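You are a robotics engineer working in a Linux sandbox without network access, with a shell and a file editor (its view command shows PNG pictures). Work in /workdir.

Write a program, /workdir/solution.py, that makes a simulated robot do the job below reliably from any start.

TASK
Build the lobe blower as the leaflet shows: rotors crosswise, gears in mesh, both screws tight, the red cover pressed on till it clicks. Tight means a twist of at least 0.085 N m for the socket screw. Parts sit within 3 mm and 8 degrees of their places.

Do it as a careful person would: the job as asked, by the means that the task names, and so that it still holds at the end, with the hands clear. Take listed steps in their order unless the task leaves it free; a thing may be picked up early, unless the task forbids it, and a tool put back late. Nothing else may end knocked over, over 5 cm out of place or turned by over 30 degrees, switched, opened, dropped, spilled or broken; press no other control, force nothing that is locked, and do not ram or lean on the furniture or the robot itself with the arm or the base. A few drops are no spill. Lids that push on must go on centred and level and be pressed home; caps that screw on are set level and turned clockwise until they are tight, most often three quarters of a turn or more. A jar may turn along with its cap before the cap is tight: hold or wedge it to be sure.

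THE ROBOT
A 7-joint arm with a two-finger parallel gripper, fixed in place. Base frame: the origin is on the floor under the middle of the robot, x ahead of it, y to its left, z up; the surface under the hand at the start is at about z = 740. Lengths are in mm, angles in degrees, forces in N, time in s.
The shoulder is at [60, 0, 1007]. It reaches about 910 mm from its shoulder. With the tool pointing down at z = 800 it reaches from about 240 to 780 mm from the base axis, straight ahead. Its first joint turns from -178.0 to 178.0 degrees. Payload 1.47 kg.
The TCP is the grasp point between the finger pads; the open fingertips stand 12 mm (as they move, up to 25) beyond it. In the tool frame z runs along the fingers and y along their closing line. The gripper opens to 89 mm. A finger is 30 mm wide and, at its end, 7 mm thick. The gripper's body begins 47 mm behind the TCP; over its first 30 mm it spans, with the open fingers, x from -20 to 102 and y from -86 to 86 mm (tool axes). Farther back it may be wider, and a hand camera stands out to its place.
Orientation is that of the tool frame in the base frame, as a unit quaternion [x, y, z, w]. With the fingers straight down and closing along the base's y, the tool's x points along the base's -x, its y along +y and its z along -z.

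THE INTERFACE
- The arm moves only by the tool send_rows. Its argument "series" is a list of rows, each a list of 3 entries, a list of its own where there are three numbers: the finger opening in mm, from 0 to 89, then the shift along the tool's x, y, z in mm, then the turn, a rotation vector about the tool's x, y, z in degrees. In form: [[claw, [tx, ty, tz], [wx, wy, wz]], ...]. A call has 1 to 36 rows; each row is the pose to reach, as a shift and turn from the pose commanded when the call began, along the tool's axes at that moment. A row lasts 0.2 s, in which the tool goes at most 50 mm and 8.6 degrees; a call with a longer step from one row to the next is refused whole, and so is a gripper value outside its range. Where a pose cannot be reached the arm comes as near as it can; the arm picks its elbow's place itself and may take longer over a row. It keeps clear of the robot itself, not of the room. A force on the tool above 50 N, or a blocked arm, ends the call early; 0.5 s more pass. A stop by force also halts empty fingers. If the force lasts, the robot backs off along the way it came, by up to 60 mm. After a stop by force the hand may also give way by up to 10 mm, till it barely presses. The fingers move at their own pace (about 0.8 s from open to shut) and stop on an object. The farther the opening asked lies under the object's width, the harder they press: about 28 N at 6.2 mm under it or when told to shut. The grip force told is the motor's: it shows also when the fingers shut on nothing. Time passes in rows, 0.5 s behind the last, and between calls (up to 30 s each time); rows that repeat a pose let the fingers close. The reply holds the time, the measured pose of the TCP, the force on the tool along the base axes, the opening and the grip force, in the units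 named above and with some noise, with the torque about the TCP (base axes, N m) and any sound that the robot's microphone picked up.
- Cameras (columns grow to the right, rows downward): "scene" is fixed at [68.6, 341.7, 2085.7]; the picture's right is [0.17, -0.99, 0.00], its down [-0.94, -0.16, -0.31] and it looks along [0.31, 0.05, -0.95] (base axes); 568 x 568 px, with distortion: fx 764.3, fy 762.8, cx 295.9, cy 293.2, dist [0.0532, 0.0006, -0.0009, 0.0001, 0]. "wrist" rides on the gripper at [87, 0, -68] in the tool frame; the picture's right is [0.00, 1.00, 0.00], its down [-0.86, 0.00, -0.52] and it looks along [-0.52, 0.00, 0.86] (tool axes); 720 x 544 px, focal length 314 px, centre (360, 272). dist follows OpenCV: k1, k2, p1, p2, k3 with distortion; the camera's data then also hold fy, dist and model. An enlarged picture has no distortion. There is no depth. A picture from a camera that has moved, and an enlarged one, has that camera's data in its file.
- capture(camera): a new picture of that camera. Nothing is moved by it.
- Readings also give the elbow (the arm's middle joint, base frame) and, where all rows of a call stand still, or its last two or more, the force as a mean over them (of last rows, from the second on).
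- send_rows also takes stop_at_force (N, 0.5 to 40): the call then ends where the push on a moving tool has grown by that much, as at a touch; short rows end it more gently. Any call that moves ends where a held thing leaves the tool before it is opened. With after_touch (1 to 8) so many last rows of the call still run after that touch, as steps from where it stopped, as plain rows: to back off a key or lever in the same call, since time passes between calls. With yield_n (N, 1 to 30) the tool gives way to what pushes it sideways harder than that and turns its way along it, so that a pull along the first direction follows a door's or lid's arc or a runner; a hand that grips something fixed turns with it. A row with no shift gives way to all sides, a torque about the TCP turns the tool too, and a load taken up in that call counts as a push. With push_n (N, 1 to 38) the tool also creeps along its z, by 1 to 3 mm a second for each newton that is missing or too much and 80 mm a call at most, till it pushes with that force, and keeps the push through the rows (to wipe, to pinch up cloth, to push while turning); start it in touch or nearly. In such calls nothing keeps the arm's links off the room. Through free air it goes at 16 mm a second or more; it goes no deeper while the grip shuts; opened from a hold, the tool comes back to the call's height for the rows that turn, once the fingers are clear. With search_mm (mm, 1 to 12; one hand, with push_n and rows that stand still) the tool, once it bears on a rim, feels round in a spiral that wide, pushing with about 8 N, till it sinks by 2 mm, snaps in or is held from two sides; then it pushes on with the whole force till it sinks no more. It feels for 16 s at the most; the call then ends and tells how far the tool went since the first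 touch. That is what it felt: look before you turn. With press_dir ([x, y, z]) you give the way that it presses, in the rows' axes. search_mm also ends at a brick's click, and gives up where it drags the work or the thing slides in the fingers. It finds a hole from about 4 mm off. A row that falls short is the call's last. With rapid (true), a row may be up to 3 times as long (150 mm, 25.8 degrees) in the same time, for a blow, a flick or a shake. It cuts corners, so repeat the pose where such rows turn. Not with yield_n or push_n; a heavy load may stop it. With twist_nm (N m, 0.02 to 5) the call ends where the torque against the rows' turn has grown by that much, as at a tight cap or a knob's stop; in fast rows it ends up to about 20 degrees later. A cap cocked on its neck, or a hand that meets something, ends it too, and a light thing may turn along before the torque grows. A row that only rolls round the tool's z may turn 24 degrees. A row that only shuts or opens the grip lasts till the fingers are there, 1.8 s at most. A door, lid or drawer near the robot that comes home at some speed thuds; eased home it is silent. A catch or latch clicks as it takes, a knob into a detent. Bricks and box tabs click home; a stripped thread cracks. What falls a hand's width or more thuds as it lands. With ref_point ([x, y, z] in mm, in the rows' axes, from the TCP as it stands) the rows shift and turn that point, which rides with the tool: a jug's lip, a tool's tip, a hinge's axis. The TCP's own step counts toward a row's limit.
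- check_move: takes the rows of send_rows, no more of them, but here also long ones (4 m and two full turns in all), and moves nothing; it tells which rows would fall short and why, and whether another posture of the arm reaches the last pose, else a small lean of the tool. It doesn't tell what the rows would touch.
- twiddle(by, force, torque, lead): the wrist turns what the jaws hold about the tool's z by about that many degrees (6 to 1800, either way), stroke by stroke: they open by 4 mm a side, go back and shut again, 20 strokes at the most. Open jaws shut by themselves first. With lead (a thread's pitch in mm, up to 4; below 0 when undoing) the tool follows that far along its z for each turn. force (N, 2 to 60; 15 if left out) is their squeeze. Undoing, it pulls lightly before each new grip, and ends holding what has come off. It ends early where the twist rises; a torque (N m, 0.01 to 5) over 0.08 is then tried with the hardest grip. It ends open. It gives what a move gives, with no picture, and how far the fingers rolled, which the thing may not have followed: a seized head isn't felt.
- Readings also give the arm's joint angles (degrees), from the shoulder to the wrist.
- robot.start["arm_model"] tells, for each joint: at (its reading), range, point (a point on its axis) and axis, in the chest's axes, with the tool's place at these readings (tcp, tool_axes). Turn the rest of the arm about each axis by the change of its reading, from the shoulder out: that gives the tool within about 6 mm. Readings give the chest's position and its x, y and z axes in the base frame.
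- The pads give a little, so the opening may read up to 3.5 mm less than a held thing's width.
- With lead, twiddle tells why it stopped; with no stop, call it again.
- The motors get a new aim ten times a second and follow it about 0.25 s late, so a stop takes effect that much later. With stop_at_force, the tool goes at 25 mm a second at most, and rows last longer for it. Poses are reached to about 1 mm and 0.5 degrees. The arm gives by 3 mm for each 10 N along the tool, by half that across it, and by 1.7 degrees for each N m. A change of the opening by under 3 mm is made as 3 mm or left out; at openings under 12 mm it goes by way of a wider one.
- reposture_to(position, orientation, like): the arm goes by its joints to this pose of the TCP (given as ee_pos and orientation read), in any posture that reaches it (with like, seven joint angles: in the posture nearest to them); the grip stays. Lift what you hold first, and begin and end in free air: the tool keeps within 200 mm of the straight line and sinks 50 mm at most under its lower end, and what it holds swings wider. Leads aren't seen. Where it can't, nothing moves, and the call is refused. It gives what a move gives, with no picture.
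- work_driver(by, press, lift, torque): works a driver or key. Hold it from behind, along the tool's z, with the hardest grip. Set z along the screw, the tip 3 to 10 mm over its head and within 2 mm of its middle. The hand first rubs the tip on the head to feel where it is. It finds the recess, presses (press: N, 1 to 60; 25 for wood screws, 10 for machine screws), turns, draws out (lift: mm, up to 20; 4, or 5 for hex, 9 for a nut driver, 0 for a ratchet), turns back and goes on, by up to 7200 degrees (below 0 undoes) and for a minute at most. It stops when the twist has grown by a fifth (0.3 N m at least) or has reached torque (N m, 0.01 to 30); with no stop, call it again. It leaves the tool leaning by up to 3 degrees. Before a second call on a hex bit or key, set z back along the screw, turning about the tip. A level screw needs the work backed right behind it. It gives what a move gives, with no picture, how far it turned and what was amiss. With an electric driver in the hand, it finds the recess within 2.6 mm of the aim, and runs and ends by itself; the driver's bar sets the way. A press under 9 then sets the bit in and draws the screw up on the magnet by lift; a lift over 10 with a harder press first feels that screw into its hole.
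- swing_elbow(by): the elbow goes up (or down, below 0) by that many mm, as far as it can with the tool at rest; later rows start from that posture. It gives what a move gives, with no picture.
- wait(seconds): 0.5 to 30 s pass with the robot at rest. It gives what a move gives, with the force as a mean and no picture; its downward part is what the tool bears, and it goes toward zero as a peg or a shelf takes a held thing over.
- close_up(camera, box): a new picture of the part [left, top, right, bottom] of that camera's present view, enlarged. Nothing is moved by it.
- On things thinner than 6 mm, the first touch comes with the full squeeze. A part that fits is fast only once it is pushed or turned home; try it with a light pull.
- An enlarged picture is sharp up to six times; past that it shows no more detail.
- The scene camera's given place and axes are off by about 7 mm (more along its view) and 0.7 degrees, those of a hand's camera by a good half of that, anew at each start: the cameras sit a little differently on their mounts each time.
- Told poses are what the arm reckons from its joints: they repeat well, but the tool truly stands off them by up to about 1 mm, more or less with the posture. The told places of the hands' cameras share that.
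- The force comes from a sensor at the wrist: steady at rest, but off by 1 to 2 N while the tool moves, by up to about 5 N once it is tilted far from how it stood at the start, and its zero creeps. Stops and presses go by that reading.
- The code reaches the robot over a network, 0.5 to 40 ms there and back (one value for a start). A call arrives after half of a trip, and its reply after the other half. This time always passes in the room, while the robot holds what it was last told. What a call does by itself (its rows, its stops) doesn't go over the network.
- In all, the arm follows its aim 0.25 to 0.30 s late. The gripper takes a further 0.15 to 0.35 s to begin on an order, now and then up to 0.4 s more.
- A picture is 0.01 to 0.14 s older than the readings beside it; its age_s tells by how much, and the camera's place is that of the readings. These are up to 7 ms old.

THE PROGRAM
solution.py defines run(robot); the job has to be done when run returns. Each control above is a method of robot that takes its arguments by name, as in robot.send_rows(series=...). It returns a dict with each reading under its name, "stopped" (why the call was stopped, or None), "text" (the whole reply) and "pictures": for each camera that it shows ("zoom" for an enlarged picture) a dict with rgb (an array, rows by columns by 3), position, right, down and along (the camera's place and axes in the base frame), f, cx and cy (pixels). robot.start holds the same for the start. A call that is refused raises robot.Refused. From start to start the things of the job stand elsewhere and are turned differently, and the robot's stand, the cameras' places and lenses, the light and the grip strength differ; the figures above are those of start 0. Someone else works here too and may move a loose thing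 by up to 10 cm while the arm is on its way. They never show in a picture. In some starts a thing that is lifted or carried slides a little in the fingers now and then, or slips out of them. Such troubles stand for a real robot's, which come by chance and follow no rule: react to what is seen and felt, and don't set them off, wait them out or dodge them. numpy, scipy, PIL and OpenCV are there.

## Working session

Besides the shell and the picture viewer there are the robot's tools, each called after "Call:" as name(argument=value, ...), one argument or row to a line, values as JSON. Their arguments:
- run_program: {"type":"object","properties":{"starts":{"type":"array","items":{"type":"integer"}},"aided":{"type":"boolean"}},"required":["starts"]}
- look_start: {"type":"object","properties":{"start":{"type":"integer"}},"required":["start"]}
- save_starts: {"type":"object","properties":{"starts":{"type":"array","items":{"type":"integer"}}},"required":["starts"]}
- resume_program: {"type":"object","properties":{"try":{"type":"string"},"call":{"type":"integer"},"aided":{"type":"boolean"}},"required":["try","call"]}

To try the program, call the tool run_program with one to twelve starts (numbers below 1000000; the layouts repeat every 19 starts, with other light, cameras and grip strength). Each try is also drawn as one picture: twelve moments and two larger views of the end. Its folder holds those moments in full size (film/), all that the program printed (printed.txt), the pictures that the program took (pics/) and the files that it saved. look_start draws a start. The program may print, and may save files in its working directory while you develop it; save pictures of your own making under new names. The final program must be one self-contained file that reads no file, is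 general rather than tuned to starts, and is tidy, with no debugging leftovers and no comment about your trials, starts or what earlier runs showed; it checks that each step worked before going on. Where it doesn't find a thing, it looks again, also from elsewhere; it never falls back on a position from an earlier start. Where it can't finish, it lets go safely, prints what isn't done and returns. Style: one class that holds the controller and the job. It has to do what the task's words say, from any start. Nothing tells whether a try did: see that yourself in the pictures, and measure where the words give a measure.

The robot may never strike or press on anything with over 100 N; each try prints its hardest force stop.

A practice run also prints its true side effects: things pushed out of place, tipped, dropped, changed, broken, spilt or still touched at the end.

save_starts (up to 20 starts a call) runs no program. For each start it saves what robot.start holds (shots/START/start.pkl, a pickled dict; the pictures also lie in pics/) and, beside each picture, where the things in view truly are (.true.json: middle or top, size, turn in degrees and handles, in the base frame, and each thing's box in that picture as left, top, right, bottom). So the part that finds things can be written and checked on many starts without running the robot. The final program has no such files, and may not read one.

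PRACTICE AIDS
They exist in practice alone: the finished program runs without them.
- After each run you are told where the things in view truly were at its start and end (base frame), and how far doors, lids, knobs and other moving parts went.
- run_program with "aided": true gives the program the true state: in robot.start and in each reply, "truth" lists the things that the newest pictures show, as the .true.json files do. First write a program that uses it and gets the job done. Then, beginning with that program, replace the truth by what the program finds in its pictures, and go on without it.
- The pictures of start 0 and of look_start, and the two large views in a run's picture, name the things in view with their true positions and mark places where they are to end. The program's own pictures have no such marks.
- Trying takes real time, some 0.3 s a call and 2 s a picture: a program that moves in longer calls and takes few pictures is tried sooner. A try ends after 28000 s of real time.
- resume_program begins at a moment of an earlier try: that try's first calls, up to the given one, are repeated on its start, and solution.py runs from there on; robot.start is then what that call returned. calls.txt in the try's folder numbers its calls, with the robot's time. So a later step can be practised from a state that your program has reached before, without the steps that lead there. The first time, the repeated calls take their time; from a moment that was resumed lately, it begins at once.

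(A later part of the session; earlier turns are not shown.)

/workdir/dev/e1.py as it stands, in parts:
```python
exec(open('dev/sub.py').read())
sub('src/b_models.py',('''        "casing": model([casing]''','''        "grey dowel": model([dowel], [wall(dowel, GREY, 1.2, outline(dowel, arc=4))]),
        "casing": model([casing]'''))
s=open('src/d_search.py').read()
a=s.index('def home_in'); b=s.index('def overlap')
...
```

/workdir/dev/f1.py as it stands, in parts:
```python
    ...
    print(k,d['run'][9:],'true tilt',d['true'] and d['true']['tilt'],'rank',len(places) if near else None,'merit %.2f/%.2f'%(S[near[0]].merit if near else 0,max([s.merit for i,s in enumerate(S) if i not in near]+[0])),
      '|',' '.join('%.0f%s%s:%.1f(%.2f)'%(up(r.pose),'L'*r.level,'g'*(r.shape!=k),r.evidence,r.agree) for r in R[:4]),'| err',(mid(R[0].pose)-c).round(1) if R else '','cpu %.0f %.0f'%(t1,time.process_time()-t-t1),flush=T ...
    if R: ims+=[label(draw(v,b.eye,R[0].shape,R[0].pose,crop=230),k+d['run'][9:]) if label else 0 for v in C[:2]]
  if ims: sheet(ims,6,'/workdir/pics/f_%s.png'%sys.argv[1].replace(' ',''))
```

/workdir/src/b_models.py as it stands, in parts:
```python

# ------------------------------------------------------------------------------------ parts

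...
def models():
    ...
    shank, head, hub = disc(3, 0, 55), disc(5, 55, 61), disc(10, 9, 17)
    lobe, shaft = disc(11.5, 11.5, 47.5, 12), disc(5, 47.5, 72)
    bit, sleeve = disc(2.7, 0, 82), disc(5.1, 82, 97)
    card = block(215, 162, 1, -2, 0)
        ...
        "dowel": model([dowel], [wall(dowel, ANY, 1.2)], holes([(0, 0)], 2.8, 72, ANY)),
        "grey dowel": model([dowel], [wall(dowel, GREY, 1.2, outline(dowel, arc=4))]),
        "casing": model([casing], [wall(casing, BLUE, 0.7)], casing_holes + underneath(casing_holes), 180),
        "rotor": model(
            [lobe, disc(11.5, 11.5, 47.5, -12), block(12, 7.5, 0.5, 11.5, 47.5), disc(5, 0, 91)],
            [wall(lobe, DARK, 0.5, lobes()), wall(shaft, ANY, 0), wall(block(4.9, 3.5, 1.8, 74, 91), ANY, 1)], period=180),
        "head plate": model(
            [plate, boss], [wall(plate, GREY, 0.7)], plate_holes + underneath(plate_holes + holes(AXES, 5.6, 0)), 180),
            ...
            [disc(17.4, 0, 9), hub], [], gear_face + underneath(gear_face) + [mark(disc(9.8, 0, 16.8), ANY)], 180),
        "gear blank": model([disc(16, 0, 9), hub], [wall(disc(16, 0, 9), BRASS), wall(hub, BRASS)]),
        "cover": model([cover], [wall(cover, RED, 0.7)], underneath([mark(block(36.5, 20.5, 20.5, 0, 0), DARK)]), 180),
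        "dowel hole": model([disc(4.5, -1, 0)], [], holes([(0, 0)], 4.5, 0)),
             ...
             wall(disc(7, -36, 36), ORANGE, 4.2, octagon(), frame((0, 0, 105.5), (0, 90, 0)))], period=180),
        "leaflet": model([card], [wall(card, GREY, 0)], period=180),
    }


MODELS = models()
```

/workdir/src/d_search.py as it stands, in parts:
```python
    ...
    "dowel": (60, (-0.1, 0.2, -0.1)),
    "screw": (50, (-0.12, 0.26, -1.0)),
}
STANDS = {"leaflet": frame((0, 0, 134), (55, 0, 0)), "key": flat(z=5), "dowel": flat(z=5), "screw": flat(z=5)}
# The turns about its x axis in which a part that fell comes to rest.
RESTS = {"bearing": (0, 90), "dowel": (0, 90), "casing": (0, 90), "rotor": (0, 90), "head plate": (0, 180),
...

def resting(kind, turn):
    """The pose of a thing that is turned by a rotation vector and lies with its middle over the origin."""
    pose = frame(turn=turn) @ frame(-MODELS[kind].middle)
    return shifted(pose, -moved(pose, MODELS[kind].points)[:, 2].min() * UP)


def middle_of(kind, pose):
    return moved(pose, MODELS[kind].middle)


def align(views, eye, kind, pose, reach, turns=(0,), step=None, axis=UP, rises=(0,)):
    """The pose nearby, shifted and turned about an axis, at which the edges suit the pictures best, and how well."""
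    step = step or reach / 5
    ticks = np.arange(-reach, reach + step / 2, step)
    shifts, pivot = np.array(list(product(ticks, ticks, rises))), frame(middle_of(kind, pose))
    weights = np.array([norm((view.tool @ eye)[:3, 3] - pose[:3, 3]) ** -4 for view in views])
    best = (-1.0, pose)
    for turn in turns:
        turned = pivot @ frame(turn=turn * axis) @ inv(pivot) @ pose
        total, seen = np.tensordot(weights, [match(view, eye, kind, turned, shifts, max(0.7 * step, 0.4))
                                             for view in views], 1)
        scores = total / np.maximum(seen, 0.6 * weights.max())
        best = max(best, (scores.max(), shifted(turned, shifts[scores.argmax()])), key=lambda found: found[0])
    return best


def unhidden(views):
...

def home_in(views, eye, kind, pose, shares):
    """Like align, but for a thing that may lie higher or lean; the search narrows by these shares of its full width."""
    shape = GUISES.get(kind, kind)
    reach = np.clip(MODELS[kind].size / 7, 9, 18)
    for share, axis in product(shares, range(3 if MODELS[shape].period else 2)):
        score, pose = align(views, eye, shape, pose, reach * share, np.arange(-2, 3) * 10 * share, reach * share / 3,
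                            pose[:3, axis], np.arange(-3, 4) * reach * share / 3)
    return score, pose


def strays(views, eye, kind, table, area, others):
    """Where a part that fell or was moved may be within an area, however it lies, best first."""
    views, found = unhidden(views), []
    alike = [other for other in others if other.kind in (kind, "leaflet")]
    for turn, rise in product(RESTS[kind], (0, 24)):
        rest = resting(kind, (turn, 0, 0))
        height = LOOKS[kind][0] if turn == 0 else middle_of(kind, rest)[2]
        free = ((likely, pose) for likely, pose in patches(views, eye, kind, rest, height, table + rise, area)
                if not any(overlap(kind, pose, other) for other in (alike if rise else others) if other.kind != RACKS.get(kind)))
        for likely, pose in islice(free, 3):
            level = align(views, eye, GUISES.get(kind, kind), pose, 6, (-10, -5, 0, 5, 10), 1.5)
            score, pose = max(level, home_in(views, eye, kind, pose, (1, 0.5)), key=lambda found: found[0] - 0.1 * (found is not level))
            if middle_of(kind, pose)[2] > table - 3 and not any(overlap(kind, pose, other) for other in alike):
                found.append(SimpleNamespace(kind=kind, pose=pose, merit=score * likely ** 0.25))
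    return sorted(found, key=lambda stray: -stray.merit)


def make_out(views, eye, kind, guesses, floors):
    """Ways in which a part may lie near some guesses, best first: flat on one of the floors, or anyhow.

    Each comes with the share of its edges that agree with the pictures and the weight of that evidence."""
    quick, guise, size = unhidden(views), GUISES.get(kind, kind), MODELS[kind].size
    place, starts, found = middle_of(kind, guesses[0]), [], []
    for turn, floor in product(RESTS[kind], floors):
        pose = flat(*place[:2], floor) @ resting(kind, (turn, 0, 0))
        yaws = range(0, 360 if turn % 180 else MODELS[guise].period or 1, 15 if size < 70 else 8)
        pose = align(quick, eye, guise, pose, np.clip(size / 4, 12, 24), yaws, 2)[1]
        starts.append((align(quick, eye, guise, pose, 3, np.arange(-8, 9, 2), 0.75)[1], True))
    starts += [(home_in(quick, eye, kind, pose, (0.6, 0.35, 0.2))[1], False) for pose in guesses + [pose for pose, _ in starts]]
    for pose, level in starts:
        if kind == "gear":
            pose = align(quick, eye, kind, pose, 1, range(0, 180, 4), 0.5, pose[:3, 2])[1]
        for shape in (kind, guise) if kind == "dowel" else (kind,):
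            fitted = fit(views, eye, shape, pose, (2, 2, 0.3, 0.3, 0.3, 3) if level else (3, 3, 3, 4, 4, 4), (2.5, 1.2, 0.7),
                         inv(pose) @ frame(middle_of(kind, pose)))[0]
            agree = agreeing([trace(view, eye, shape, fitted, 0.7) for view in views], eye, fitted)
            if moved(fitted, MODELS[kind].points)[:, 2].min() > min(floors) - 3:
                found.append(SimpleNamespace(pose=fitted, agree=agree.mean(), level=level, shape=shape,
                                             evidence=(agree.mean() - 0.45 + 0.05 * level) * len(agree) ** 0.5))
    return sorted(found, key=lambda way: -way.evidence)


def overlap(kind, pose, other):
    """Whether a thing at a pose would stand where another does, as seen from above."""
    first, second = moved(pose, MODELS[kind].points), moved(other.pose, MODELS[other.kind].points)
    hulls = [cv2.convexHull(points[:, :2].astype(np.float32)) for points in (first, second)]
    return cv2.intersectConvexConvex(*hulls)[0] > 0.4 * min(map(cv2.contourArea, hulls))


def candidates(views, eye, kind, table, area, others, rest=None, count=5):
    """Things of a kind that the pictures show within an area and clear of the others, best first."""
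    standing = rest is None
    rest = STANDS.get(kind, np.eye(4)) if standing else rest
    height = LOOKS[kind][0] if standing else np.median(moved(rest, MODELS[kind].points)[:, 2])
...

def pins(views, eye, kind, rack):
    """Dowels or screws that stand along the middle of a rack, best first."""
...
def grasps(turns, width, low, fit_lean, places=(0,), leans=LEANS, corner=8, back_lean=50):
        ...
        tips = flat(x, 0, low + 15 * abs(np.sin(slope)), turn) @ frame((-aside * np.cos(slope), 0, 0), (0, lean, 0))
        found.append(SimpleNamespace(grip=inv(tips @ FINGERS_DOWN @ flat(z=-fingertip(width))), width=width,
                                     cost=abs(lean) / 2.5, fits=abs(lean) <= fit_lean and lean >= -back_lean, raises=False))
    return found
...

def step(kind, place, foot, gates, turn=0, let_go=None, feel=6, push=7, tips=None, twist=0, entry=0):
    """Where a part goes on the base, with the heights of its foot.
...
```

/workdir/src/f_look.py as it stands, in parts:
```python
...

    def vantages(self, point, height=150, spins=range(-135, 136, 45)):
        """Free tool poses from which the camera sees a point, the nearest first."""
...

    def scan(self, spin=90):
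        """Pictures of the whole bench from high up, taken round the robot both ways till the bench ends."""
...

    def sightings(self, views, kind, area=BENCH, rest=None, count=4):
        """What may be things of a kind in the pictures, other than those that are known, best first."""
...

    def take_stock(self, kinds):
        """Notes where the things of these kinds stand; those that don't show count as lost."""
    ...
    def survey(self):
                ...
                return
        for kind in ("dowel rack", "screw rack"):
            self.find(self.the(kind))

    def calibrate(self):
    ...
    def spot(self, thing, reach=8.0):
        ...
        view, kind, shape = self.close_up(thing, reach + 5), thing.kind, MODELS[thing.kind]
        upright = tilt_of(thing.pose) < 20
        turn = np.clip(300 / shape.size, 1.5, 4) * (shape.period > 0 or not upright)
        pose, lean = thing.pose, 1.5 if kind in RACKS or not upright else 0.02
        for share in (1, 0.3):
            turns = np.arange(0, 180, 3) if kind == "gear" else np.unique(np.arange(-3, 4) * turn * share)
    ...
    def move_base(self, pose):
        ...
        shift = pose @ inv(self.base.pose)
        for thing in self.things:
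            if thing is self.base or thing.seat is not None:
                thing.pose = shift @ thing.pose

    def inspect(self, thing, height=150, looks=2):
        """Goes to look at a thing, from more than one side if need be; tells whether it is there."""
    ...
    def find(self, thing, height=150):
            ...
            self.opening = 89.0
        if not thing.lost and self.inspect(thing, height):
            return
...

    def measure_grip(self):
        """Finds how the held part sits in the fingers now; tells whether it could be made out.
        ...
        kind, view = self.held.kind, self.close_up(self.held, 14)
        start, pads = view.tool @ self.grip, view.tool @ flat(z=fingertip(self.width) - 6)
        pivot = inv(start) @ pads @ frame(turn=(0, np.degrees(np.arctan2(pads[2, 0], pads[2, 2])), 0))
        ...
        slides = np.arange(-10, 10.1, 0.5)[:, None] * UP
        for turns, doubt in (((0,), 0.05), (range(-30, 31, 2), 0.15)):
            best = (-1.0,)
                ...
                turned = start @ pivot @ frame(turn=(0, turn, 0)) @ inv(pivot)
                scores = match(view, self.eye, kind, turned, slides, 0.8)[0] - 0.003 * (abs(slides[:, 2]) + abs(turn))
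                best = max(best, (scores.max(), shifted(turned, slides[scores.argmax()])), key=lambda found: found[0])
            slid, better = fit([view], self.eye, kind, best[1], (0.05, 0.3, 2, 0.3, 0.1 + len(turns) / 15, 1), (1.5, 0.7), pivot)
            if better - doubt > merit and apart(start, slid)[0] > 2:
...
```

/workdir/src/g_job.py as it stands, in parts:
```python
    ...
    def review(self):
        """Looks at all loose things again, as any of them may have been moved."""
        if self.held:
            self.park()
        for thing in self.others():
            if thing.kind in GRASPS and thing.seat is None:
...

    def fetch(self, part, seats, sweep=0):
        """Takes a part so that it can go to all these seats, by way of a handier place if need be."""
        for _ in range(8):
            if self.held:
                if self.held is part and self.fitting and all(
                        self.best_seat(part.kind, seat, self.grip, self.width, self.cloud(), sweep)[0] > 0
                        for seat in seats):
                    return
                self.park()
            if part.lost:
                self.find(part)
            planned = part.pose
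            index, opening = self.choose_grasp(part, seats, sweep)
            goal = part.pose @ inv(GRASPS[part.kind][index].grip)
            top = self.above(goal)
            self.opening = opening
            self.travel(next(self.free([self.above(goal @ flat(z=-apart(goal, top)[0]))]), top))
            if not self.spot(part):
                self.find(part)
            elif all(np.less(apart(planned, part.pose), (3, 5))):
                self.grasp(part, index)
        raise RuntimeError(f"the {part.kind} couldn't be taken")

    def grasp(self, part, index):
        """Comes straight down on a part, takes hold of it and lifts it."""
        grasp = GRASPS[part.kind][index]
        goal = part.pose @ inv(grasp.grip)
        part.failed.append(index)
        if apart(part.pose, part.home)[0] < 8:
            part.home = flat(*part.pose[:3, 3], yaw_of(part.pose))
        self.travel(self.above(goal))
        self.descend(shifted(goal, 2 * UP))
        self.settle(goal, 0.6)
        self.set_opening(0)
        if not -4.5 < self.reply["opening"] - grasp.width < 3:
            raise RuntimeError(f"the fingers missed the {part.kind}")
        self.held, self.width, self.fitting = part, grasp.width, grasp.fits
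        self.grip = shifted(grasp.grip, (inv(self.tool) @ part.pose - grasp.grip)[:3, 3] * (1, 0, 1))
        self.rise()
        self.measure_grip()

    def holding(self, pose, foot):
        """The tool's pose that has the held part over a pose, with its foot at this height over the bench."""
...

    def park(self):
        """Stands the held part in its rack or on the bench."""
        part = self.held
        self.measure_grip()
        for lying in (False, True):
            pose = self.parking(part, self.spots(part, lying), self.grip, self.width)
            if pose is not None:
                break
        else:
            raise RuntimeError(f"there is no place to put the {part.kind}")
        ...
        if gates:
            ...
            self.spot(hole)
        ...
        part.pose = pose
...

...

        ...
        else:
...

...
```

View /workdir/pics/m.png

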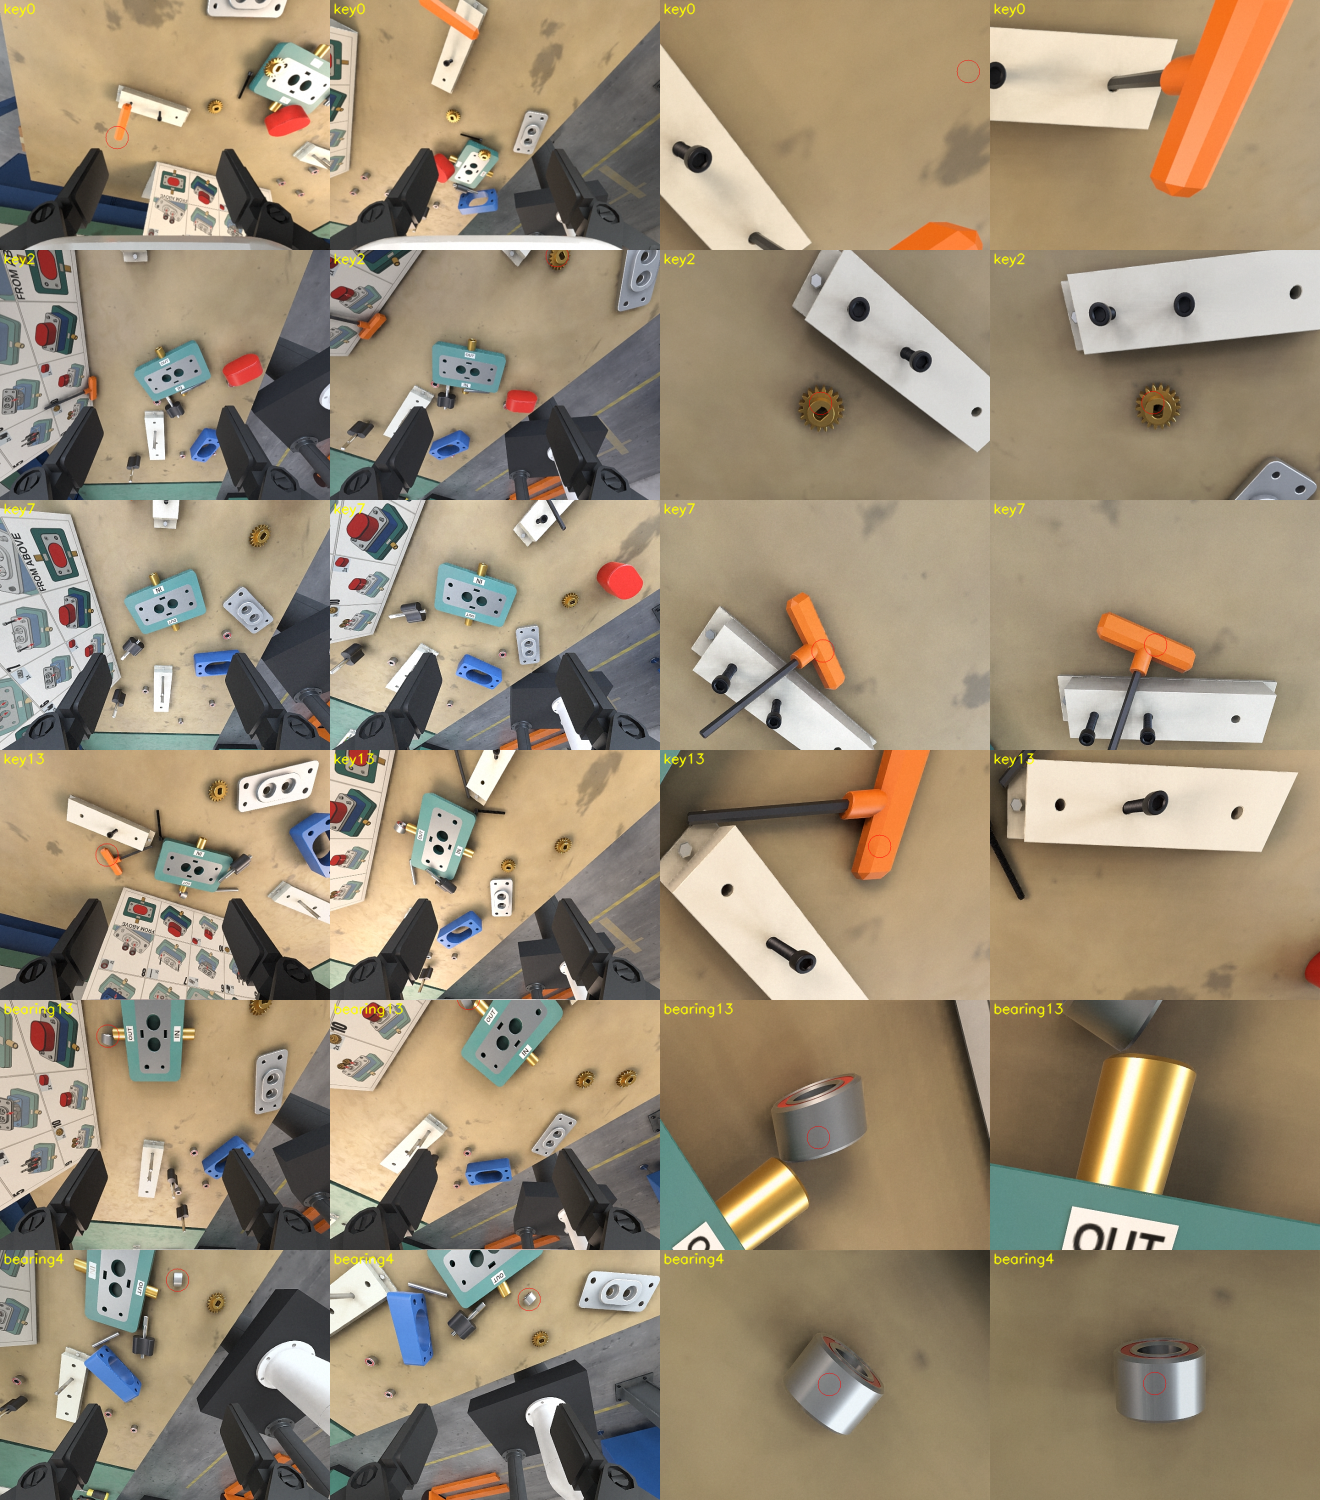

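```bash
cd /workdir; cat > dev/e2.py <<'E'
exec(open('dev/sub.py').read())
sub('src/a_geom.py',('''                     for a, b, z in product((-1, 1), (-1, 1), (low, high))], 1)
''','''                     for a, b, z in product((-1, 1), (-1, 1), (low, high))], 1)


def underside(tool, opening):
    """The height of the hand's lowest point."""
    return moved(tool, corners(hand(round(opening))))[..., 2].min()


def way_up(tool):
    """The way on which open fingers leave a part without brushing it, scaled to rise by one."""
    way = UP - tool[:3, 1] * tool[2, 1]
    return way / max(way[2], 0.2)
'''))
sub('src/b_models.py',('''        "grey dowel": model([dowel], [wall(dowel, GREY, 1.2, outline(dowel, arc=4))]),
''',''),('''        "gear blank": model([disc(16, 0, 9), hub], [wall(disc(16, 0, 9), BRASS), wall(hub, BRASS)]),
''',''),('''        "rotor": model(
            [lobe, disc(11.5, 11.5, 47.5, -12), block(12, 7.5, 0.5, 11.5, 47.5), disc(5, 0, 91)],
            [wall(lobe, DARK, 0.5, lobes()), wall(shaft, ANY, 0), wall(block(4.9, 3.5, 1.8, 74, 91), ANY, 1)], period=180),
''','''        "rotor": model(rotor, [wall(lobe, DARK, 0.5, lobes()), wall(shaft, ANY, 0), wall(flats, ANY, 1)], period=180),
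'''),('''    lobe, shaft = disc(11.5, 11.5, 47.5, 12), disc(5, 47.5, 72)
''','''    lobe, shaft, flats = disc(11.5, 11.5, 47.5, 12), disc(5, 47.5, 72), block(4.9, 3.5, 1.8, 74, 91)
    rotor = [lobe, disc(11.5, 11.5, 47.5, -12), block(12, 7.5, 0.5, 11.5, 47.5), disc(5, 0, 91)]
'''),('''        "leaflet": model([card], [wall(card, GREY, 0)], period=180),
''','''        "leaflet": model([card], [wall(card, GREY, 0)], period=180),
        "fallen bearing": model([bearing], [wall(bearing, GREY, 0.8)], seal + underneath(seal)),
        "fallen dowel": model([dowel], [wall(dowel, GREY, 1.2, outline(dowel, arc=4))]),
        "fallen gear": model([disc(16, 0, 9), hub], [wall(disc(16, 0, 9), BRASS), wall(hub, BRASS)]),
        "fallen rotor": model(
            rotor, [wall(lobe, DARK, 0.5, lobes())]
            + [wall(part, ANY, 0.8, outline(part, arc=2)) for part in (disc(5, 0, 11.5), shaft, flats)], period=180),
'''))
s=open('src/d_search.py').read()
def cut(a,b,new):
    global s
    i=s.index(a); j=s.index(b,i); s=s[:i]+new+s[j:]
s=s.replace('''    "screw": (50, (-0.12, 0.26, -1.0)),
}''','''    "screw": (50, (-0.12, 0.26, -1.0)),
    "fallen bearing": (11, (-0.1, 0.2, -0.1)),
}''')
cut('# The turns about its x axis','BENCH = ','''# The tilts, each with a roll about its own axis, near which a part that fell comes to rest.
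RESTS = {
    "bearing": ((0, 0), (90, 0)),
    "dowel": ((0, 0), (90, 0), (68, 0)),
    "casing": ((0, 0), (90, 0)),
    "rotor": ((0, 0), (90, 0), (90, 45), (90, 90), (90, 135)),
    "head plate": ((0, 0), (180, 0)),
    "screw": ((0, 0), (88, 0), (65, 0), (115, 0), (180, 0)),
    "gear": ((0, 0), (90, 0), (135, 0), (180, 0)),
    "cover": ((0, 0), (90, 0), (180, 0)),
    "key": ((0, 0), (88, 0), (70, 0), (120, 0), (180, 0)),
}
REVERSIBLE = ("bearing", "dowel", "casing")
''')
cut('def resting','def align','''def resting(kind, turn):
    """The pose in which a thing that is turned like this lies with its middle over the origin."""
    pose = turn @ frame(-MODELS[kind].middle)
    return shifted(pose, -moved(pose, MODELS[kind].points)[:, 2].min() * UP)


def rests(kind):
    return [resting(kind, frame(turn=(tilt, 0, 0)) @ flat(yaw=roll)) for tilt, roll in RESTS[kind]]


def middle_of(kind, pose):
    return moved(pose, MODELS[kind].middle)


def righted(kind, pose, up=UP):
    """The same pose, told with the top towards up if both ends of the part are alike."""
    flip = kind in REVERSIBLE and pose[:3, 2] @ up < 0
    return pose @ frame(MODELS[kind].height * UP, (180, 0, 0)) if flip else pose


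def guise(kind):
    """The model by which a fallen part is searched for."""
    return f"fallen {kind}" if f"fallen {kind}" in MODELS else kind


''')
cut('def home_in','def overlap','''def home_in(views, eye, kind, pose, shares):
    """Like align, but for a thing that may lie higher or lean; the search narrows by these shares of its full width."""
    reach = np.clip(MODELS[kind].size / 7, 9, 18)
    for share, axis in product(shares, range(3 if MODELS[guise(kind)].period else 2)):
        score, pose = align(views, eye, guise(kind), pose, reach * share, np.arange(-2, 3) * 10 * share, reach * share / 3,
                            pose[:3, axis], np.arange(-3, 4) * reach * share / 3)
    return score, pose


def on_bench(views, eye, kind, pose, table):
    """Whether the bench shows round the foot of a thing."""
    rim = moved(pose, MODELS[kind].points)
    rim = (rim[rim[:, 2] < rim[:, 2].min() + 3] * (1, 1, 0) + table * UP)[::4]
    around = np.array([rim + 45 * heading(angle) for angle in range(0, 360, 45)])
    return likeness(views, eye, "bench", around).max(0).mean() > 0.3


def strays(views, eye, kind, table, area, others):
    """Where a part that fell or was moved may be within an area, however it lies, best first."""
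    views, found = unhidden(views), []
    alike = [other for other in others if other.kind == kind]
    loose = [other for other in others if other.kind in RESTS and other.seat is None or other.kind == "leaflet"]
    fixed = [other for other in others if other.kind not in RESTS]
    for rest, rise in product(rests(kind), (0, 24)):
        standing = tilt_of(rest) < 1
        shape = kind if standing or guise(kind) not in LOOKS else guise(kind)
        height = LOOKS[kind][0] if standing else middle_of(kind, rest)[2]
        free = ((likely, pose) for likely, pose in patches(views, eye, shape, rest, height, table + rise, area)[:40]
                if not any(overlap(kind, pose, other) for other in alike)
                and (on_bench(views, eye, kind, pose, table) or any(overlap(kind, pose, other) for other in fixed)))
        for likely, pose in islice(free, 4):
            level = align(views, eye, guise(kind), pose, 6, (-10, -5, 0, 5, 10), 1.5)
            leaning = home_in(views, eye, kind, pose, (1, 0.5))
            score, pose = leaning if leaning[0] > level[0] + 0.1 else level
            if middle_of(kind, pose)[2] > table - 3 and not any(overlap(kind, pose, other) for other in alike):
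                doubt = sum(any(overlap(kind, pose, other) for other in group) for group in (loose, loose, fixed))
                found.append(SimpleNamespace(kind=kind, pose=pose, merit=score * likely ** 0.25 * 0.65 ** doubt))
    return sorted(found, key=lambda stray: -stray.merit)


def make_out(views, eye, kind, guesses, floors):
    """Ways in which a part may lie near some guesses, best first: flat on one of the floors, or anyhow.

    Each comes with the share of its edges that agree with the pictures and the weight of that evidence."""
    quick, shape = unhidden(views), MODELS[kind]
    place, starts, found = middle_of(kind, guesses[0]), list(guesses), []
    for rest, floor in product(rests(kind), floors):
        lying = 1 < tilt_of(rest) < 179
        yaws = range(0, 360 if lying else MODELS[guise(kind)].period or 1, 15 if shape.size < 70 else 8)
        pose = align(quick, eye, guise(kind), flat(*place[:2], floor) @ rest, np.clip(shape.size / 4, 12, 24), yaws, 2)[1]
        centre = frame(moved(pose, shape.height / 2 * UP))
        starts += [pose] + [centre @ flat(yaw=180) @ inv(centre) @ pose] * (lying and kind == "screw")
    starts = [align(quick, eye, guise(kind), pose, 3, np.arange(-8, 9, 2), 0.75)[1] for pose in starts]
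    for pose, level in product(starts, (True, False)):
        if not level:
            pose = home_in(quick, eye, kind, pose, (0.6, 0.35, 0.2))[1]
        if kind == "gear":
            pose = align(quick, eye, kind, pose, 1, range(0, 180, 4), 0.5, pose[:3, 2])[1]
        for name in {kind} if kind == "gear" else {kind, guise(kind)}:
            fitted = fit(views, eye, name, pose, (2, 2, 0.3, 0.3, 0.3, 3) if level else (3, 3, 3, 4, 4, 4), (2.5, 1.2, 0.7),
                         inv(pose) @ frame(middle_of(kind, pose)))[0]
            agree = agreeing([trace(view, eye, name, fitted, 0.7) for view in views], eye, fitted)
            clear = moved(fitted, shape.points)[:, 2].min() - np.array(floors)
            if clear.max() > -3:
                bonus = 0.05 * (level and abs(clear).min() < 1)
                found.append(SimpleNamespace(pose=righted(kind, fitted), agree=agree.mean(),
                                             evidence=(agree.mean() - 0.4 + bonus) * len(agree) ** 0.5))
    return sorted(found, key=lambda way: -way.evidence)


''')
cut('def candidates','def pins','''def candidates(views, eye, kind, table, area, others, count):
    """Standing things of a kind that the pictures show within an area and clear of the others, best first."""
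    shape, found = MODELS[kind], []
    for likely, pose in patches(views, eye, kind, STANDS.get(kind, np.eye(4)), LOOKS[kind][0], table, area):
        if len(found) >= count:
            break
        if any(overlap(kind, pose, other) for other in others + found) or not on_bench(views, eye, kind, pose, table):
            continue
        reach, turn = np.clip(shape.size / 15, 7, 35), np.clip(600 / shape.size, 2, 7) * (shape.period > 0)
        for share in (1, 0.35):
            score, pose = align(views, eye, kind, pose, reach * share, np.unique(np.arange(-2, 3) * turn * share))
        found.append(SimpleNamespace(kind=kind, pose=pose, merit=score * np.sqrt(likely)))
    return sorted(found, key=lambda thing: -thing.merit)


''')
cut('''        found.append(SimpleNamespace(grip=inv(tips @ FINGERS_DOWN @ flat(z=-fingertip(width))), width=width,
                                     cost=abs(lean) / 2.5''','def step(','''        found.append(SimpleNamespace(
            name=(width, x, turn, lean), grip=inv(tips @ FINGERS_DOWN @ flat(z=-fingertip(width))), width=width,
            pinch=(fingertip(width) - 6) * UP, cost=abs(lean) / 2.5, fits=-back_lean <= lean and abs(lean) <= fit_lean, tilt=0))
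    return found


GRASPS = {
    "bearing": grasps(ANY_TURN, 22, 7, 7, leans=LEANS[:2]) + grasps(ANY_TURN, 22, 3, -1),
    "dowel": grasps(ANY_TURN, 8, 42, 50),
    "casing": (grasps(BOTH_WAYS, 58, 12, 21) + grasps(BOTH_WAYS, 58, 6, -1, (-25, 25), LEANS[2:])
               + grasps((90, 270), 30, 23, -1, (-50, 50), (42, 50), 15)),
    "rotor": grasps(ANY_TURN, 10, 58, 35),
    "head plate": (grasps(BOTH_WAYS, 58, 2, 7) + grasps(BOTH_WAYS, 58, 2, -1, (-20, 20), LEANS[1:])
                   + grasps((90, 270), 71, 11, -1, corner=13)),
    "screw": grasps(ANY_TURN, 10, 52, 50),
    "gear": grasps(ANY_TURN, 20, 10, 7, corner=11),
    "cover": grasps(BOTH_WAYS, 46, 18, 21) + grasps((90, 270), 78, 14, -1),
    "key": grasps(BOTH_WAYS, 14, 96, 50, back_lean=7),
}

# Where the fingers can close on a part that fell: its width there, which of its axes they close along
# (None: straight across a round part), and the x, y and z of the places.
JAWS = {
    "bearing": [(22, None, [0], [0], [3.5, 7.5, 11.5]), (15, 2, [0], [0], [7.5])],
    "dowel": [(8, None, [0], [0], [4, 16, 28, 44, 56, 68]), (72, 2, [0], [0], [36])],
    "casing": [(58, 1, [-45, 0, 45], [0], [9, 28]), (37, 2, [-45, 0, 45], [-24, 24], [18.5])],
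    "rotor": [(10, None, [0], [0], [5, 60, 70]), (47, 0, [0], [0], [18, 30, 42]), (23, 1, [-12, 12], [0], [20, 42])],
    "head plate": [(58, 1, [-50, -25, 0, 25, 50], [0], [5]), (10, 2, [-56, 56], [-20, 0, 20], [5])],
    "screw": [(10, None, [0], [0], [58]), (6, None, [0], [0], [5, 16, 27, 38, 46]), (61, 2, [0], [0], [30.5])],
    "gear": [(20, None, [0], [0], [13]), (34, None, [0], [0], [4.5]), (17, 2, [0], [0], [8.5])],
    "cover": [(46, 1, [-10, 10], [0], [8, 30]), (78, 0, [0], [0], [8, 19, 30]), (38, 2, [-10, 10], [-19, 19], [19])],
    "key": [(72, 0, [0], [0], [105.5]), (14, 1, [-25, 0, 25], [0], [105.5]), (5.5, None, [0], [0], [25, 50, 72])],
}
# The tilts from which a part that is let go comes to stand.
TIPPING = {"bearing": (0, 15, 30), "casing": (0, 20, 42), "head plate": (0, 20, 40, 60), "gear": (0, 20, 40, 55),
           "cover": (0, 15, 30)}


def landing(kind, grip, tilt):
    """How a held part meets the bench when it is tilted so that the hand leans less; its top then points along -x."""
    turn = frame(turn=tilt * unit(np.cross(UP, grip[2, :3])))
    return resting(kind, flat(yaw=180 - np.degrees(np.arctan2(turn[1, 2], turn[0, 2]))) @ turn)


def comes_free(kind, pose, grip, opening):
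    """Whether fingers that are this far open can leave a part upwards, and come down on it."""
    tool = pose @ inv(grip)
    return all(gap(moved(inv(shifted(tool, rise * way_up(tool))) @ pose, MODELS[kind].points), hand(round(opening))).min() > 0
               for rise in (0, 9, 20, 35))


def lands(kind, grip, width, tilt):
    """Whether a part that is so held can be put down at this tilt."""
    pose = landing(kind, grip, tilt)
    tool = pose @ inv(grip)
    return tool[2, 2] < -0.25 and underside(tool, width) > 0.6 and comes_free(kind, pose, grip, width + 6)


def rescues(kind, pose, table):
    """Ways to hold a part that lies or leans, each with the tilt at which it can then be put down."""
    found = []
    for width, axis, *places in JAWS[kind]:
        across = unit(np.cross(pose[:3, 2], UP)) if axis is None else pose[:3, axis]
        if abs(across[2]) > 0.55 or not across.any():
            continue
        down = unit(across * across[2] - UP)
        for place, side, lean, aside in product(product(*places), (1, -1), range(-60, 61, 10), (0, 7, -7, 13, -13)):
            tips = frame(moved(pose, place))
            tips[:3, :3] = np.c_[side * np.cross(across, down), side * across, down]
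            touching = tips @ frame(turn=(0, lean, 0)) @ flat(-aside, 0, -fingertip(width))
            spare = (min(underside(touching, opening) for opening in (width, width + 8)) - table - 0.8) / -touching[2, 2]
            for depth in {min(spare, 8), min(spare, 2.5)}:
                margin, tool = min(depth, 15 - abs(aside)), touching @ flat(z=depth)
                grip = inv(tool) @ pose
                if margin < 1.5 or not posture(tool) or not comes_free(kind, pose, grip, width + 2):
                    continue
                held = righted(kind, grip, -UP)
                cost = 12 / margin + abs(lean) / 20 + norm(place - MODELS[kind].middle) / 20
                for tilts in (TIPPING.get(kind, (0,)), (90,)):
                    for tilt in islice((tilt for tilt in tilts if lands(kind, held, width, tilt)), 1):
                        found.append(SimpleNamespace(
                            name=(width, place, lean), grip=grip, width=width, pinch=moved(grip, place), fits=False, tilt=tilt,
                            cost=cost + abs(180 - tilt_of(held) - tilt) / 12 + tilt / 6 + 15 * (tilt == 90)))
    return found


''')
open('src/d_search.py','w').write(s)

sub('src/e_class.py',
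('self.held = self.grip = self.width = self.fitting = None','self.held = self.hold = self.grip = self.width = None'),
('''        points = moved(tool, corners(hand(round(opening))).reshape(-1, 3))
        if load:
            points = np.vstack([points, moved(tool @ load[1], MODELS[load[0]].points)])
        return points[:, 2].min() - self.table
''','''        carried = moved(tool @ load[1], MODELS[load[0]].points)[:, 2].min() if load else np.inf
        return min(underside(tool, opening), carried) - self.table
'''),
('self.lowest(tool, 20, load), 0) * UP)','self.lowest(tool, 20, load), 0) * way_up(tool))'),
('self.lowest(tool, opening - 8) < 0.7','self.lowest(tool, opening - 8) < 0.4'),
('''            poses = [seat @ flat(yaw=turn - part) for part in np.unique(np.linspace(0, sweep, 4))]''',
 '''            poses = [flat(*seat[:3, 3], turn - part) @ frame(-seat[:3, 3]) @ seat for part in np.unique(np.linspace(0, sweep, 4))]'''))
s=open('src/e_class.py').read()
s=s[:s.index('    def choose_grasp')]+'''    def choose_grasp(self, part, seats, sweep=0):
        """The grasp and opening with which a part can go to its seats, or else be put down in a handier way."""
        cloud, tilt, options = self.cloud(part), tilt_of(part.pose), []
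        near = cloud[norm(cloud[:, :2] - part.pose[:2, 3], axis=1) < 400]
        for grasp in GRASPS[part.kind] * (tilt < 40 and 1) + (rescues(part.kind, part.pose, self.table) if tilt > 10 else []):
            tool = part.pose @ inv(grasp.grip)
            if posture(tool) and tool[2, 2] < -0.45 and abs(tool[2, 1]) < 0.6:
                options.append((grasp.cost + abs(polar(tool)[3] - polar(self.tool)[3]) / 150
                                + abs(posture(tool).joints[6]) / 150 + 4 * part.failed.count(grasp.name), grasp))
        for direct in (True, False):
            best, spots = (np.inf,), [] if direct else self.spots(part)
            for cost, grasp in sorted(options, key=lambda option: option[0]):
                if cost > best[0] - 2 or direct and not grasp.fits:
                    continue
                for opening in (min(grasp.width + 16, 89), grasp.width + 8):
                    room = self.berth(part.kind, part.pose, grasp.grip, opening, near)
                    if room > 6:
                        break
                cost += 2 * (10 - min(room, 10)) + (opening < grasp.width + 9)
                if room < 0.8 or cost > best[0] - 2:
                    continue
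                if direct:
                    worth = min(self.best_seat(part.kind, seat, grasp.grip, grasp.width, cloud, sweep)[0]
                                for seat in seats)
                else:
                    held = righted(part.kind, grasp.grip, -UP)
                    worth = -1 if self.parking(part, spots, held, grasp.width, grasp.tilt) is None else 7
                if worth > 0 and cost + 9 - worth < best[0]:
                    best = (cost + 9 - worth, grasp, opening)
            if len(best) > 1:
                return best[1:]
        raise RuntimeError(f"there is no way to take the {part.kind}")

    def spots(self, part):
        """Free places on the bench within easy reach, the best first, each with its x pointing away from the robot."""
        grid = [flat(*from_polar(azimuth, radius, self.table, 0)[:3, 3], azimuth)
                for azimuth in range(-90, 91, 4) for radius in range(340, 641, 25)]
        places, shape = np.array(grid)[:, :3, 3], MODELS[part.kind]
        radius = norm(shape.points - shape.middle, axis=1).max()
        around = np.array([places + (radius + 25) * heading(angle) for angle in range(0, 360, 30)])
        inside = np.sort(likeness(self.overview, self.eye, "bench", around), axis=0)[2] > 0.4
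        space = cKDTree(self.cloud(part)[:, :2]).query(places[:, :2])[0] - radius
        order = np.argsort(norm(places - part.pose[:3, 3], axis=1) / 15 - np.minimum(space, 60))
        return [grid[k] for k in order if inside[k] and space[k] > 8]

    def parking(self, part, spots, grip, width, tilt):
        """A pose in which a part that is so held can be put down at this tilt, in its rack or at one of the spots."""
        rest, cloud = landing(part.kind, grip, tilt), self.cloud(part)
        if tilt == 90:
            spots = [spot for spot in spots if 380 < polar(spot)[1] < 520][:8]
            choices = [(spot @ flat(yaw=turn) @ rest, 360) for turn in (0, 35, -35, 70, -70) for spot in spots]
        elif part.kind in RACKS:
            choices = [(part.home, period) for period in (360, 180, 15)[2 * (part.kind != "key"):]]
        else:
            choices = [(spot @ rest, 15) for spot in spots[:12]]
        for seat, period in choices:
            worth, pose = self.best_seat(part.kind, seat, grip, width, cloud, period=period)
            if worth > 0:
                return pose
        return None
'''
s=s.replace('''GRASPS[part.kind] * (tilt < 40 and 1) + (rescues(part.kind, part.pose, self.table) if tilt > 10 else []):''','''ways:''').replace('''        for grasp in ways:''','''        ways = (GRASPS[part.kind] if tilt < 40 else []) + (rescues(part.kind, part.pose, self.table) if tilt > 10 else [])
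        for grasp in ways:''')
open('src/e_class.py','w').write(s)

s=open('src/f_look.py').read()
cut('    def vantages','    def scan','''    def vantages(self, point, height, spins, back=-25):
        """Free tool poses from which the camera sees a point, the nearest first; back makes the view more oblique."""
        azimuth, radius = polar(flat(*point))[:2]
        poses = [from_polar(azimuth, np.clip(radius, 300, 650) - inward, self.table + height, spin) @ flat(back)
                 for inward in (0, 70, 140) for spin in sorted(spins, key=lambda spin: abs(spin - polar(self.tool)[3]))]
        return self.free(pose for pose in poses
                         if (abs(project(LENS, pose @ self.eye, point) - LENS.centre) < 0.85 * LENS.centre).all())

    def look_round(self, point, height, spins, back=-25, radius=None):
        """Pictures of a point from several sides, enlarged if the radius that matters is given."""
        views, ring = [], radius and np.array([point + radius * heading(angle) for angle in range(0, 360, 45)])
        for spin in spins[::1 if polar(self.tool)[3] < 0 else -1]:
            for pose in islice(self.vantages(point, height, (spin, spin + 20, spin - 20), back), 1):
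                self.travel(pose)
                views.append(self.picture(ring))
        return views

''')
cut('    def sightings','    def take_stock','''    def sightings(self, views, kind, area=BENCH, count=4):
        """What may be standing things of a kind in the pictures, other than those that are known, best first."""
        others = [thing for thing in self.others() if RACKS.get(thing.kind) != kind]
        if kind in RACKS:
            racks = [thing for thing in others if thing.kind == RACKS[kind]]
            others = [thing for thing in others if thing.kind == kind]
            if kind != "key":
                return [pin for rack in racks for pin in pins(views, self.eye, kind, rack)
                        if all(apart(pin.pose, other.pose)[0] > 15 for other in others)][:count]
        return [thing for thing in candidates(views, self.eye, kind, self.table, area, others, count) if thing.merit > 0.04]

''')
s=s.replace('''        for kind in ("dowel rack", "screw rack"):
            self.find(self.the(kind))
''','''        for thing in self.things:
            if thing.lost and thing.kind != "leaflet":
                self.find(thing)
                thing.home = thing.pose
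''')
cut('''        upright = tilt_of(thing.pose) < 20
''','''        for share in (1, 0.3):''','''        turn = np.clip(300 / shape.size, 1.5, 4) * (shape.period > 0)
        pose, lean = thing.pose, 1.5 if kind in RACKS or tilt_of(thing.pose) > 2 else 0.02
''')
cut('''        if not thing.lost and self.inspect(thing, height):''','    def measure_grip','''        if not thing.lost and tilt_of(thing.pose) < 20 and self.inspect(thing, height):
            return
        thing.lost, place = True, thing.pose[:3, 3].copy()
        recognise = self.recognise_part if thing.kind in RESTS else self.recognise_fixture
        views = self.look_round(place, 250, (-100, 0, 100))
        if views and recognise(thing, views, [(centre - 200, centre + 200) for centre in place[:2]]):
            return
        for spin in (90, -90):
            if recognise(thing, self.scan(spin), BENCH):
                return
        raise RuntimeError(f"the {thing.kind} is nowhere to be seen")

    def recognise_fixture(self, thing, views, area):
        """Takes a close look at what may be the base or a rack in the pictures; tells whether it was found."""
        yaw = yaw_of(thing.pose)
        for sighting in self.sightings(views, thing.kind, area)[:2]:
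            if thing is self.base:
                self.move_base(sighting.pose @ flat(yaw=180 * (abs(wrap(yaw_of(sighting.pose) - yaw)) > 90)))
            else:
                thing.pose = sighting.pose
            if self.inspect(thing, 190, 1):
                return True
        return False

    def recognise_part(self, part, views, area):
        """Looks from all sides at what may be a lost part, however it lies; tells whether it was found."""
        kind, cloud, ways = part.kind, self.cloud(), []
        alike = [other for other in self.others() if other.kind == kind]
        guesses = strays(views, self.eye, kind, self.table, area, self.others())
        if kind in RACKS:
            guesses = sorted(guesses + self.sightings(views, kind, area)[:1], key=lambda guess: -guess.merit)
        for _ in range(6):
            if not guesses or ways and ways[0].agree > 0.68:
                break
            place = middle_of(kind, guesses[0].pose)
            here = [guess.pose for guess in guesses if norm(middle_of(kind, guess.pose) - place) < 30]
            guesses = [guess for guess in guesses if norm(middle_of(kind, guess.pose) - place) >= 30]
            radius = norm(MODELS[kind].points - MODELS[kind].middle, axis=1).max() + 20
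            close = self.look_round(place, 150, (-135, -45, 45, 135), 25, radius)
            under = cloud[norm(cloud[:, :2] - place[:2], axis=1) < 10, 2]
            if len(close) > 1:
                ways += [way for way in make_out(close, self.eye, kind, here[:3], {self.table, max([self.table, *under])})
                         if not any(overlap(kind, way.pose, other) for other in alike if other.seat is None)]
                ways.sort(key=lambda way: -way.evidence)
        if ways and ways[0].agree > 0.5:
            part.pose, part.lost = ways[0].pose, False
        return not part.lost

''')
s=s.replace('view.tool @ flat(z=fingertip(self.width) - 6)','view.tool @ frame(self.hold.pinch)')
s=s.replace('''(range(-30, 31, 2), 0.15)):''','''(range(-30, 31, 2) if self.hold.fits else range(-90, 91, 3), 0.15)):''').replace('''0.003 * (abs(slides[:, 2]) + abs(turn))''','''0.003 * (abs(slides[:, 2]) + min(abs(turn), 30))''').replace('0.1 + len(turns) / 15','2 if len(turns) > 1 else 0.15')
open('src/f_look.py','w').write(s)
sub('src/d_search.py',('np.array(floors)','np.array(list(floors))'))

s=open('src/g_job.py').read()
cut('''        if self.held:
            self.park()
        for thing''','''        for thing in self.others():''','''        if self.held:
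            self.put_away()
''')
cut('    def fetch','    def holding','''    def fetch(self, part, seats, sweep=0):
        """Takes a part so that it can go to all these seats, by way of a handier place if need be."""
        for _ in range(12):
            if self.held:
                if self.held is part and self.hold.fits and all(
                        self.best_seat(part.kind, seat, self.grip, self.width, self.cloud(), sweep)[0] > 0
                        for seat in seats):
                    return
                self.park()
            if part.lost:
                self.find(part)
            planned = part.pose
            grasp, self.opening = self.choose_grasp(part, seats, sweep)
            if tilt_of(part.pose) > 20:
                self.grasp(part, grasp)
                continue
            goal = part.pose @ inv(grasp.grip)
            top = self.above(goal)
            self.travel(next(self.free([self.above(goal @ flat(z=-apart(goal, top)[0]))]), top))
            if not self.spot(part):
                self.find(part)
            elif all(np.less(apart(planned, part.pose), (3, 5))):
                self.grasp(part, grasp)
        raise RuntimeError(f"the {part.kind} couldn't be taken")

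    def grasp(self, part, grasp):
        """Comes down on a part, takes hold of it and lifts it; for a thin one the fingertips first feel for the bench."""
        goal = part.pose @ inv(grasp.grip)
        part.failed.append(grasp.name)
        if apart(part.pose, part.home)[0] < 8 and tilt_of(part.pose) < 5:
            part.home = flat(*part.pose[:3, 3], yaw_of(part.home))
        self.travel(self.above(goal))
        part.lost = tilt_of(part.pose) > 10
        self.descend(shifted(goal, 2 * way_up(goal)))
        self.settle(goal, 0.6)
        if self.lowest(goal, self.opening) < 1.2:
            self.straight(shifted(goal, 2 * UP))
            tare = self.rest()
            self.press(shifted(goal, -2 * UP), 2.5, tare, 0.7)
            self.ease(tare)
            self.settle(shifted(goal, (self.tool[2, 3] + 0.4 - goal[2, 3]) * UP))
        self.set_opening(0)
        if not -4.5 < self.reply["opening"] - grasp.width < 3:
            raise RuntimeError(f"the fingers missed the {part.kind}")
        self.held, self.hold, self.width, part.lost = part, grasp, grasp.width, False
        self.grip = righted(part.kind, shifted(grasp.grip, (inv(self.tool) @ part.pose - grasp.grip)[:3, 3] * (1, 0, 1)), -UP)
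        self.rise()
        self.measure_grip()

''')
cut('    def park','''    # ---------''','''    def park(self):
        """Stands the held part in its rack or on the bench, lets it tip upright there, or else lays it down."""
        part = self.held
        self.measure_grip()
        spots = self.spots(part)
        for tilt in (*TIPPING.get(part.kind, (0,)), 90):
            pose = self.parking(part, spots, self.grip, self.width, tilt)
            if pose is not None and (self.hold.tilt != 90 or tilt == 90):
                break
        else:
            raise RuntimeError(f"there is no place to put the {part.kind}")
        gates = (MODELS[RACKS[part.kind]].height,) if part.kind in RACKS and not tilt else ()
        if gates:
            hole = SimpleNamespace(kind=HOLES[part.kind], pose=flat(*pose[:2, 3], self.table + gates[0]))
            self.travel(self.above(pose @ inv(self.grip), self.load()))
            self.spot(hole)
            pose = shifted(pose, (hole.pose - pose)[:3, 3] * (1, 1, 0))
        if self.lower(pose, gates, push=4) > 4:
            raise RuntimeError(f"the {part.kind} doesn't come down")
        part.pose, part.lost = pose, tilt > 0
        self.release()

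    def put_away(self):
        """Parks the held part or, if that fails, sets it down over the nearest free spot."""
        try:
            self.park()
        except (RuntimeError, self.robot.Refused):
            self.back_off()
            if self.held:
                azimuth, radius = polar([*self.spots(self.held), self.tool][0])[:2]
                self.travel(self.above(from_polar(azimuth, radius, self.table, polar(self.tool)[3]), self.load()))
                self.set_down()

    def set_down(self):
        """Lets the held part go on whatever is under it."""
        self.aim = self.tool
        self.straight(shifted(self.tool, -self.lowest(self.tool, self.width, self.load()) * UP), 5, stop_at_force=4)
        self.held.lost = True
        self.release()

''')
s=s[:s.index('''
    def set_down(self):
        """Lets the held part go on whatever is under it."""
        self.aim = self.tool
        self.straight(shifted(self.tool, -self.lowest(self.tool, self.width, self.load()) * UP), 5, stop_at_force=4)
        self.release()''')]
s=s.replace('(self.back_off, self.park, self.back_off, self.park, self.set_down)','(self.back_off, self.put_away, self.set_down)')
s=s.replace('''        if self.held is not key:
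            self.fetch(key, [key.home])
''','''        self.fetch(key, [key.home])
''')
open('src/g_job.py','w').write(s)
E
python3 dev/e2.py && sed -i "s/r.level,'g'\*(r.shape!=k)/0,''/; s/draw(v,b.eye,R\[0\].shape/draw(v,b.eye,k/; s/'L'\*0/''/" dev/f1.py && (timeout 570 python3 dev/f1.py screw bearing > /tmp/a.txt 2>&1 &  timeout 570 python3 dev/f1.py dowel rotor > /tmp/b.txt 2>&1; wait); sort /tmp/a.txt /tmp/b.txt
```

```text
    R=make_out(C,b.eye,k,[S[i].pose for i in near[:3]],[b.table]+([under.max()] if len(under) else []))
    R=make_out(C,b.eye,k,[S[i].pose for i in near[:3]],[b.table]+([under.max()] if len(under) else []))
  File "/workdir/dev/f1.py", line 25, in <module>
  File "/workdir/dev/f1.py", line 25, in <module>
  File "d_search", line 189, in make_out
  File "d_search", line 189, in make_out
Traceback (most recent call last):
Traceback (most recent call last):
TypeError: can't multiply sequence by non-int of type 'numpy.bool'
TypeError: can't multiply sequence by non-int of type 'numpy.bool'
```

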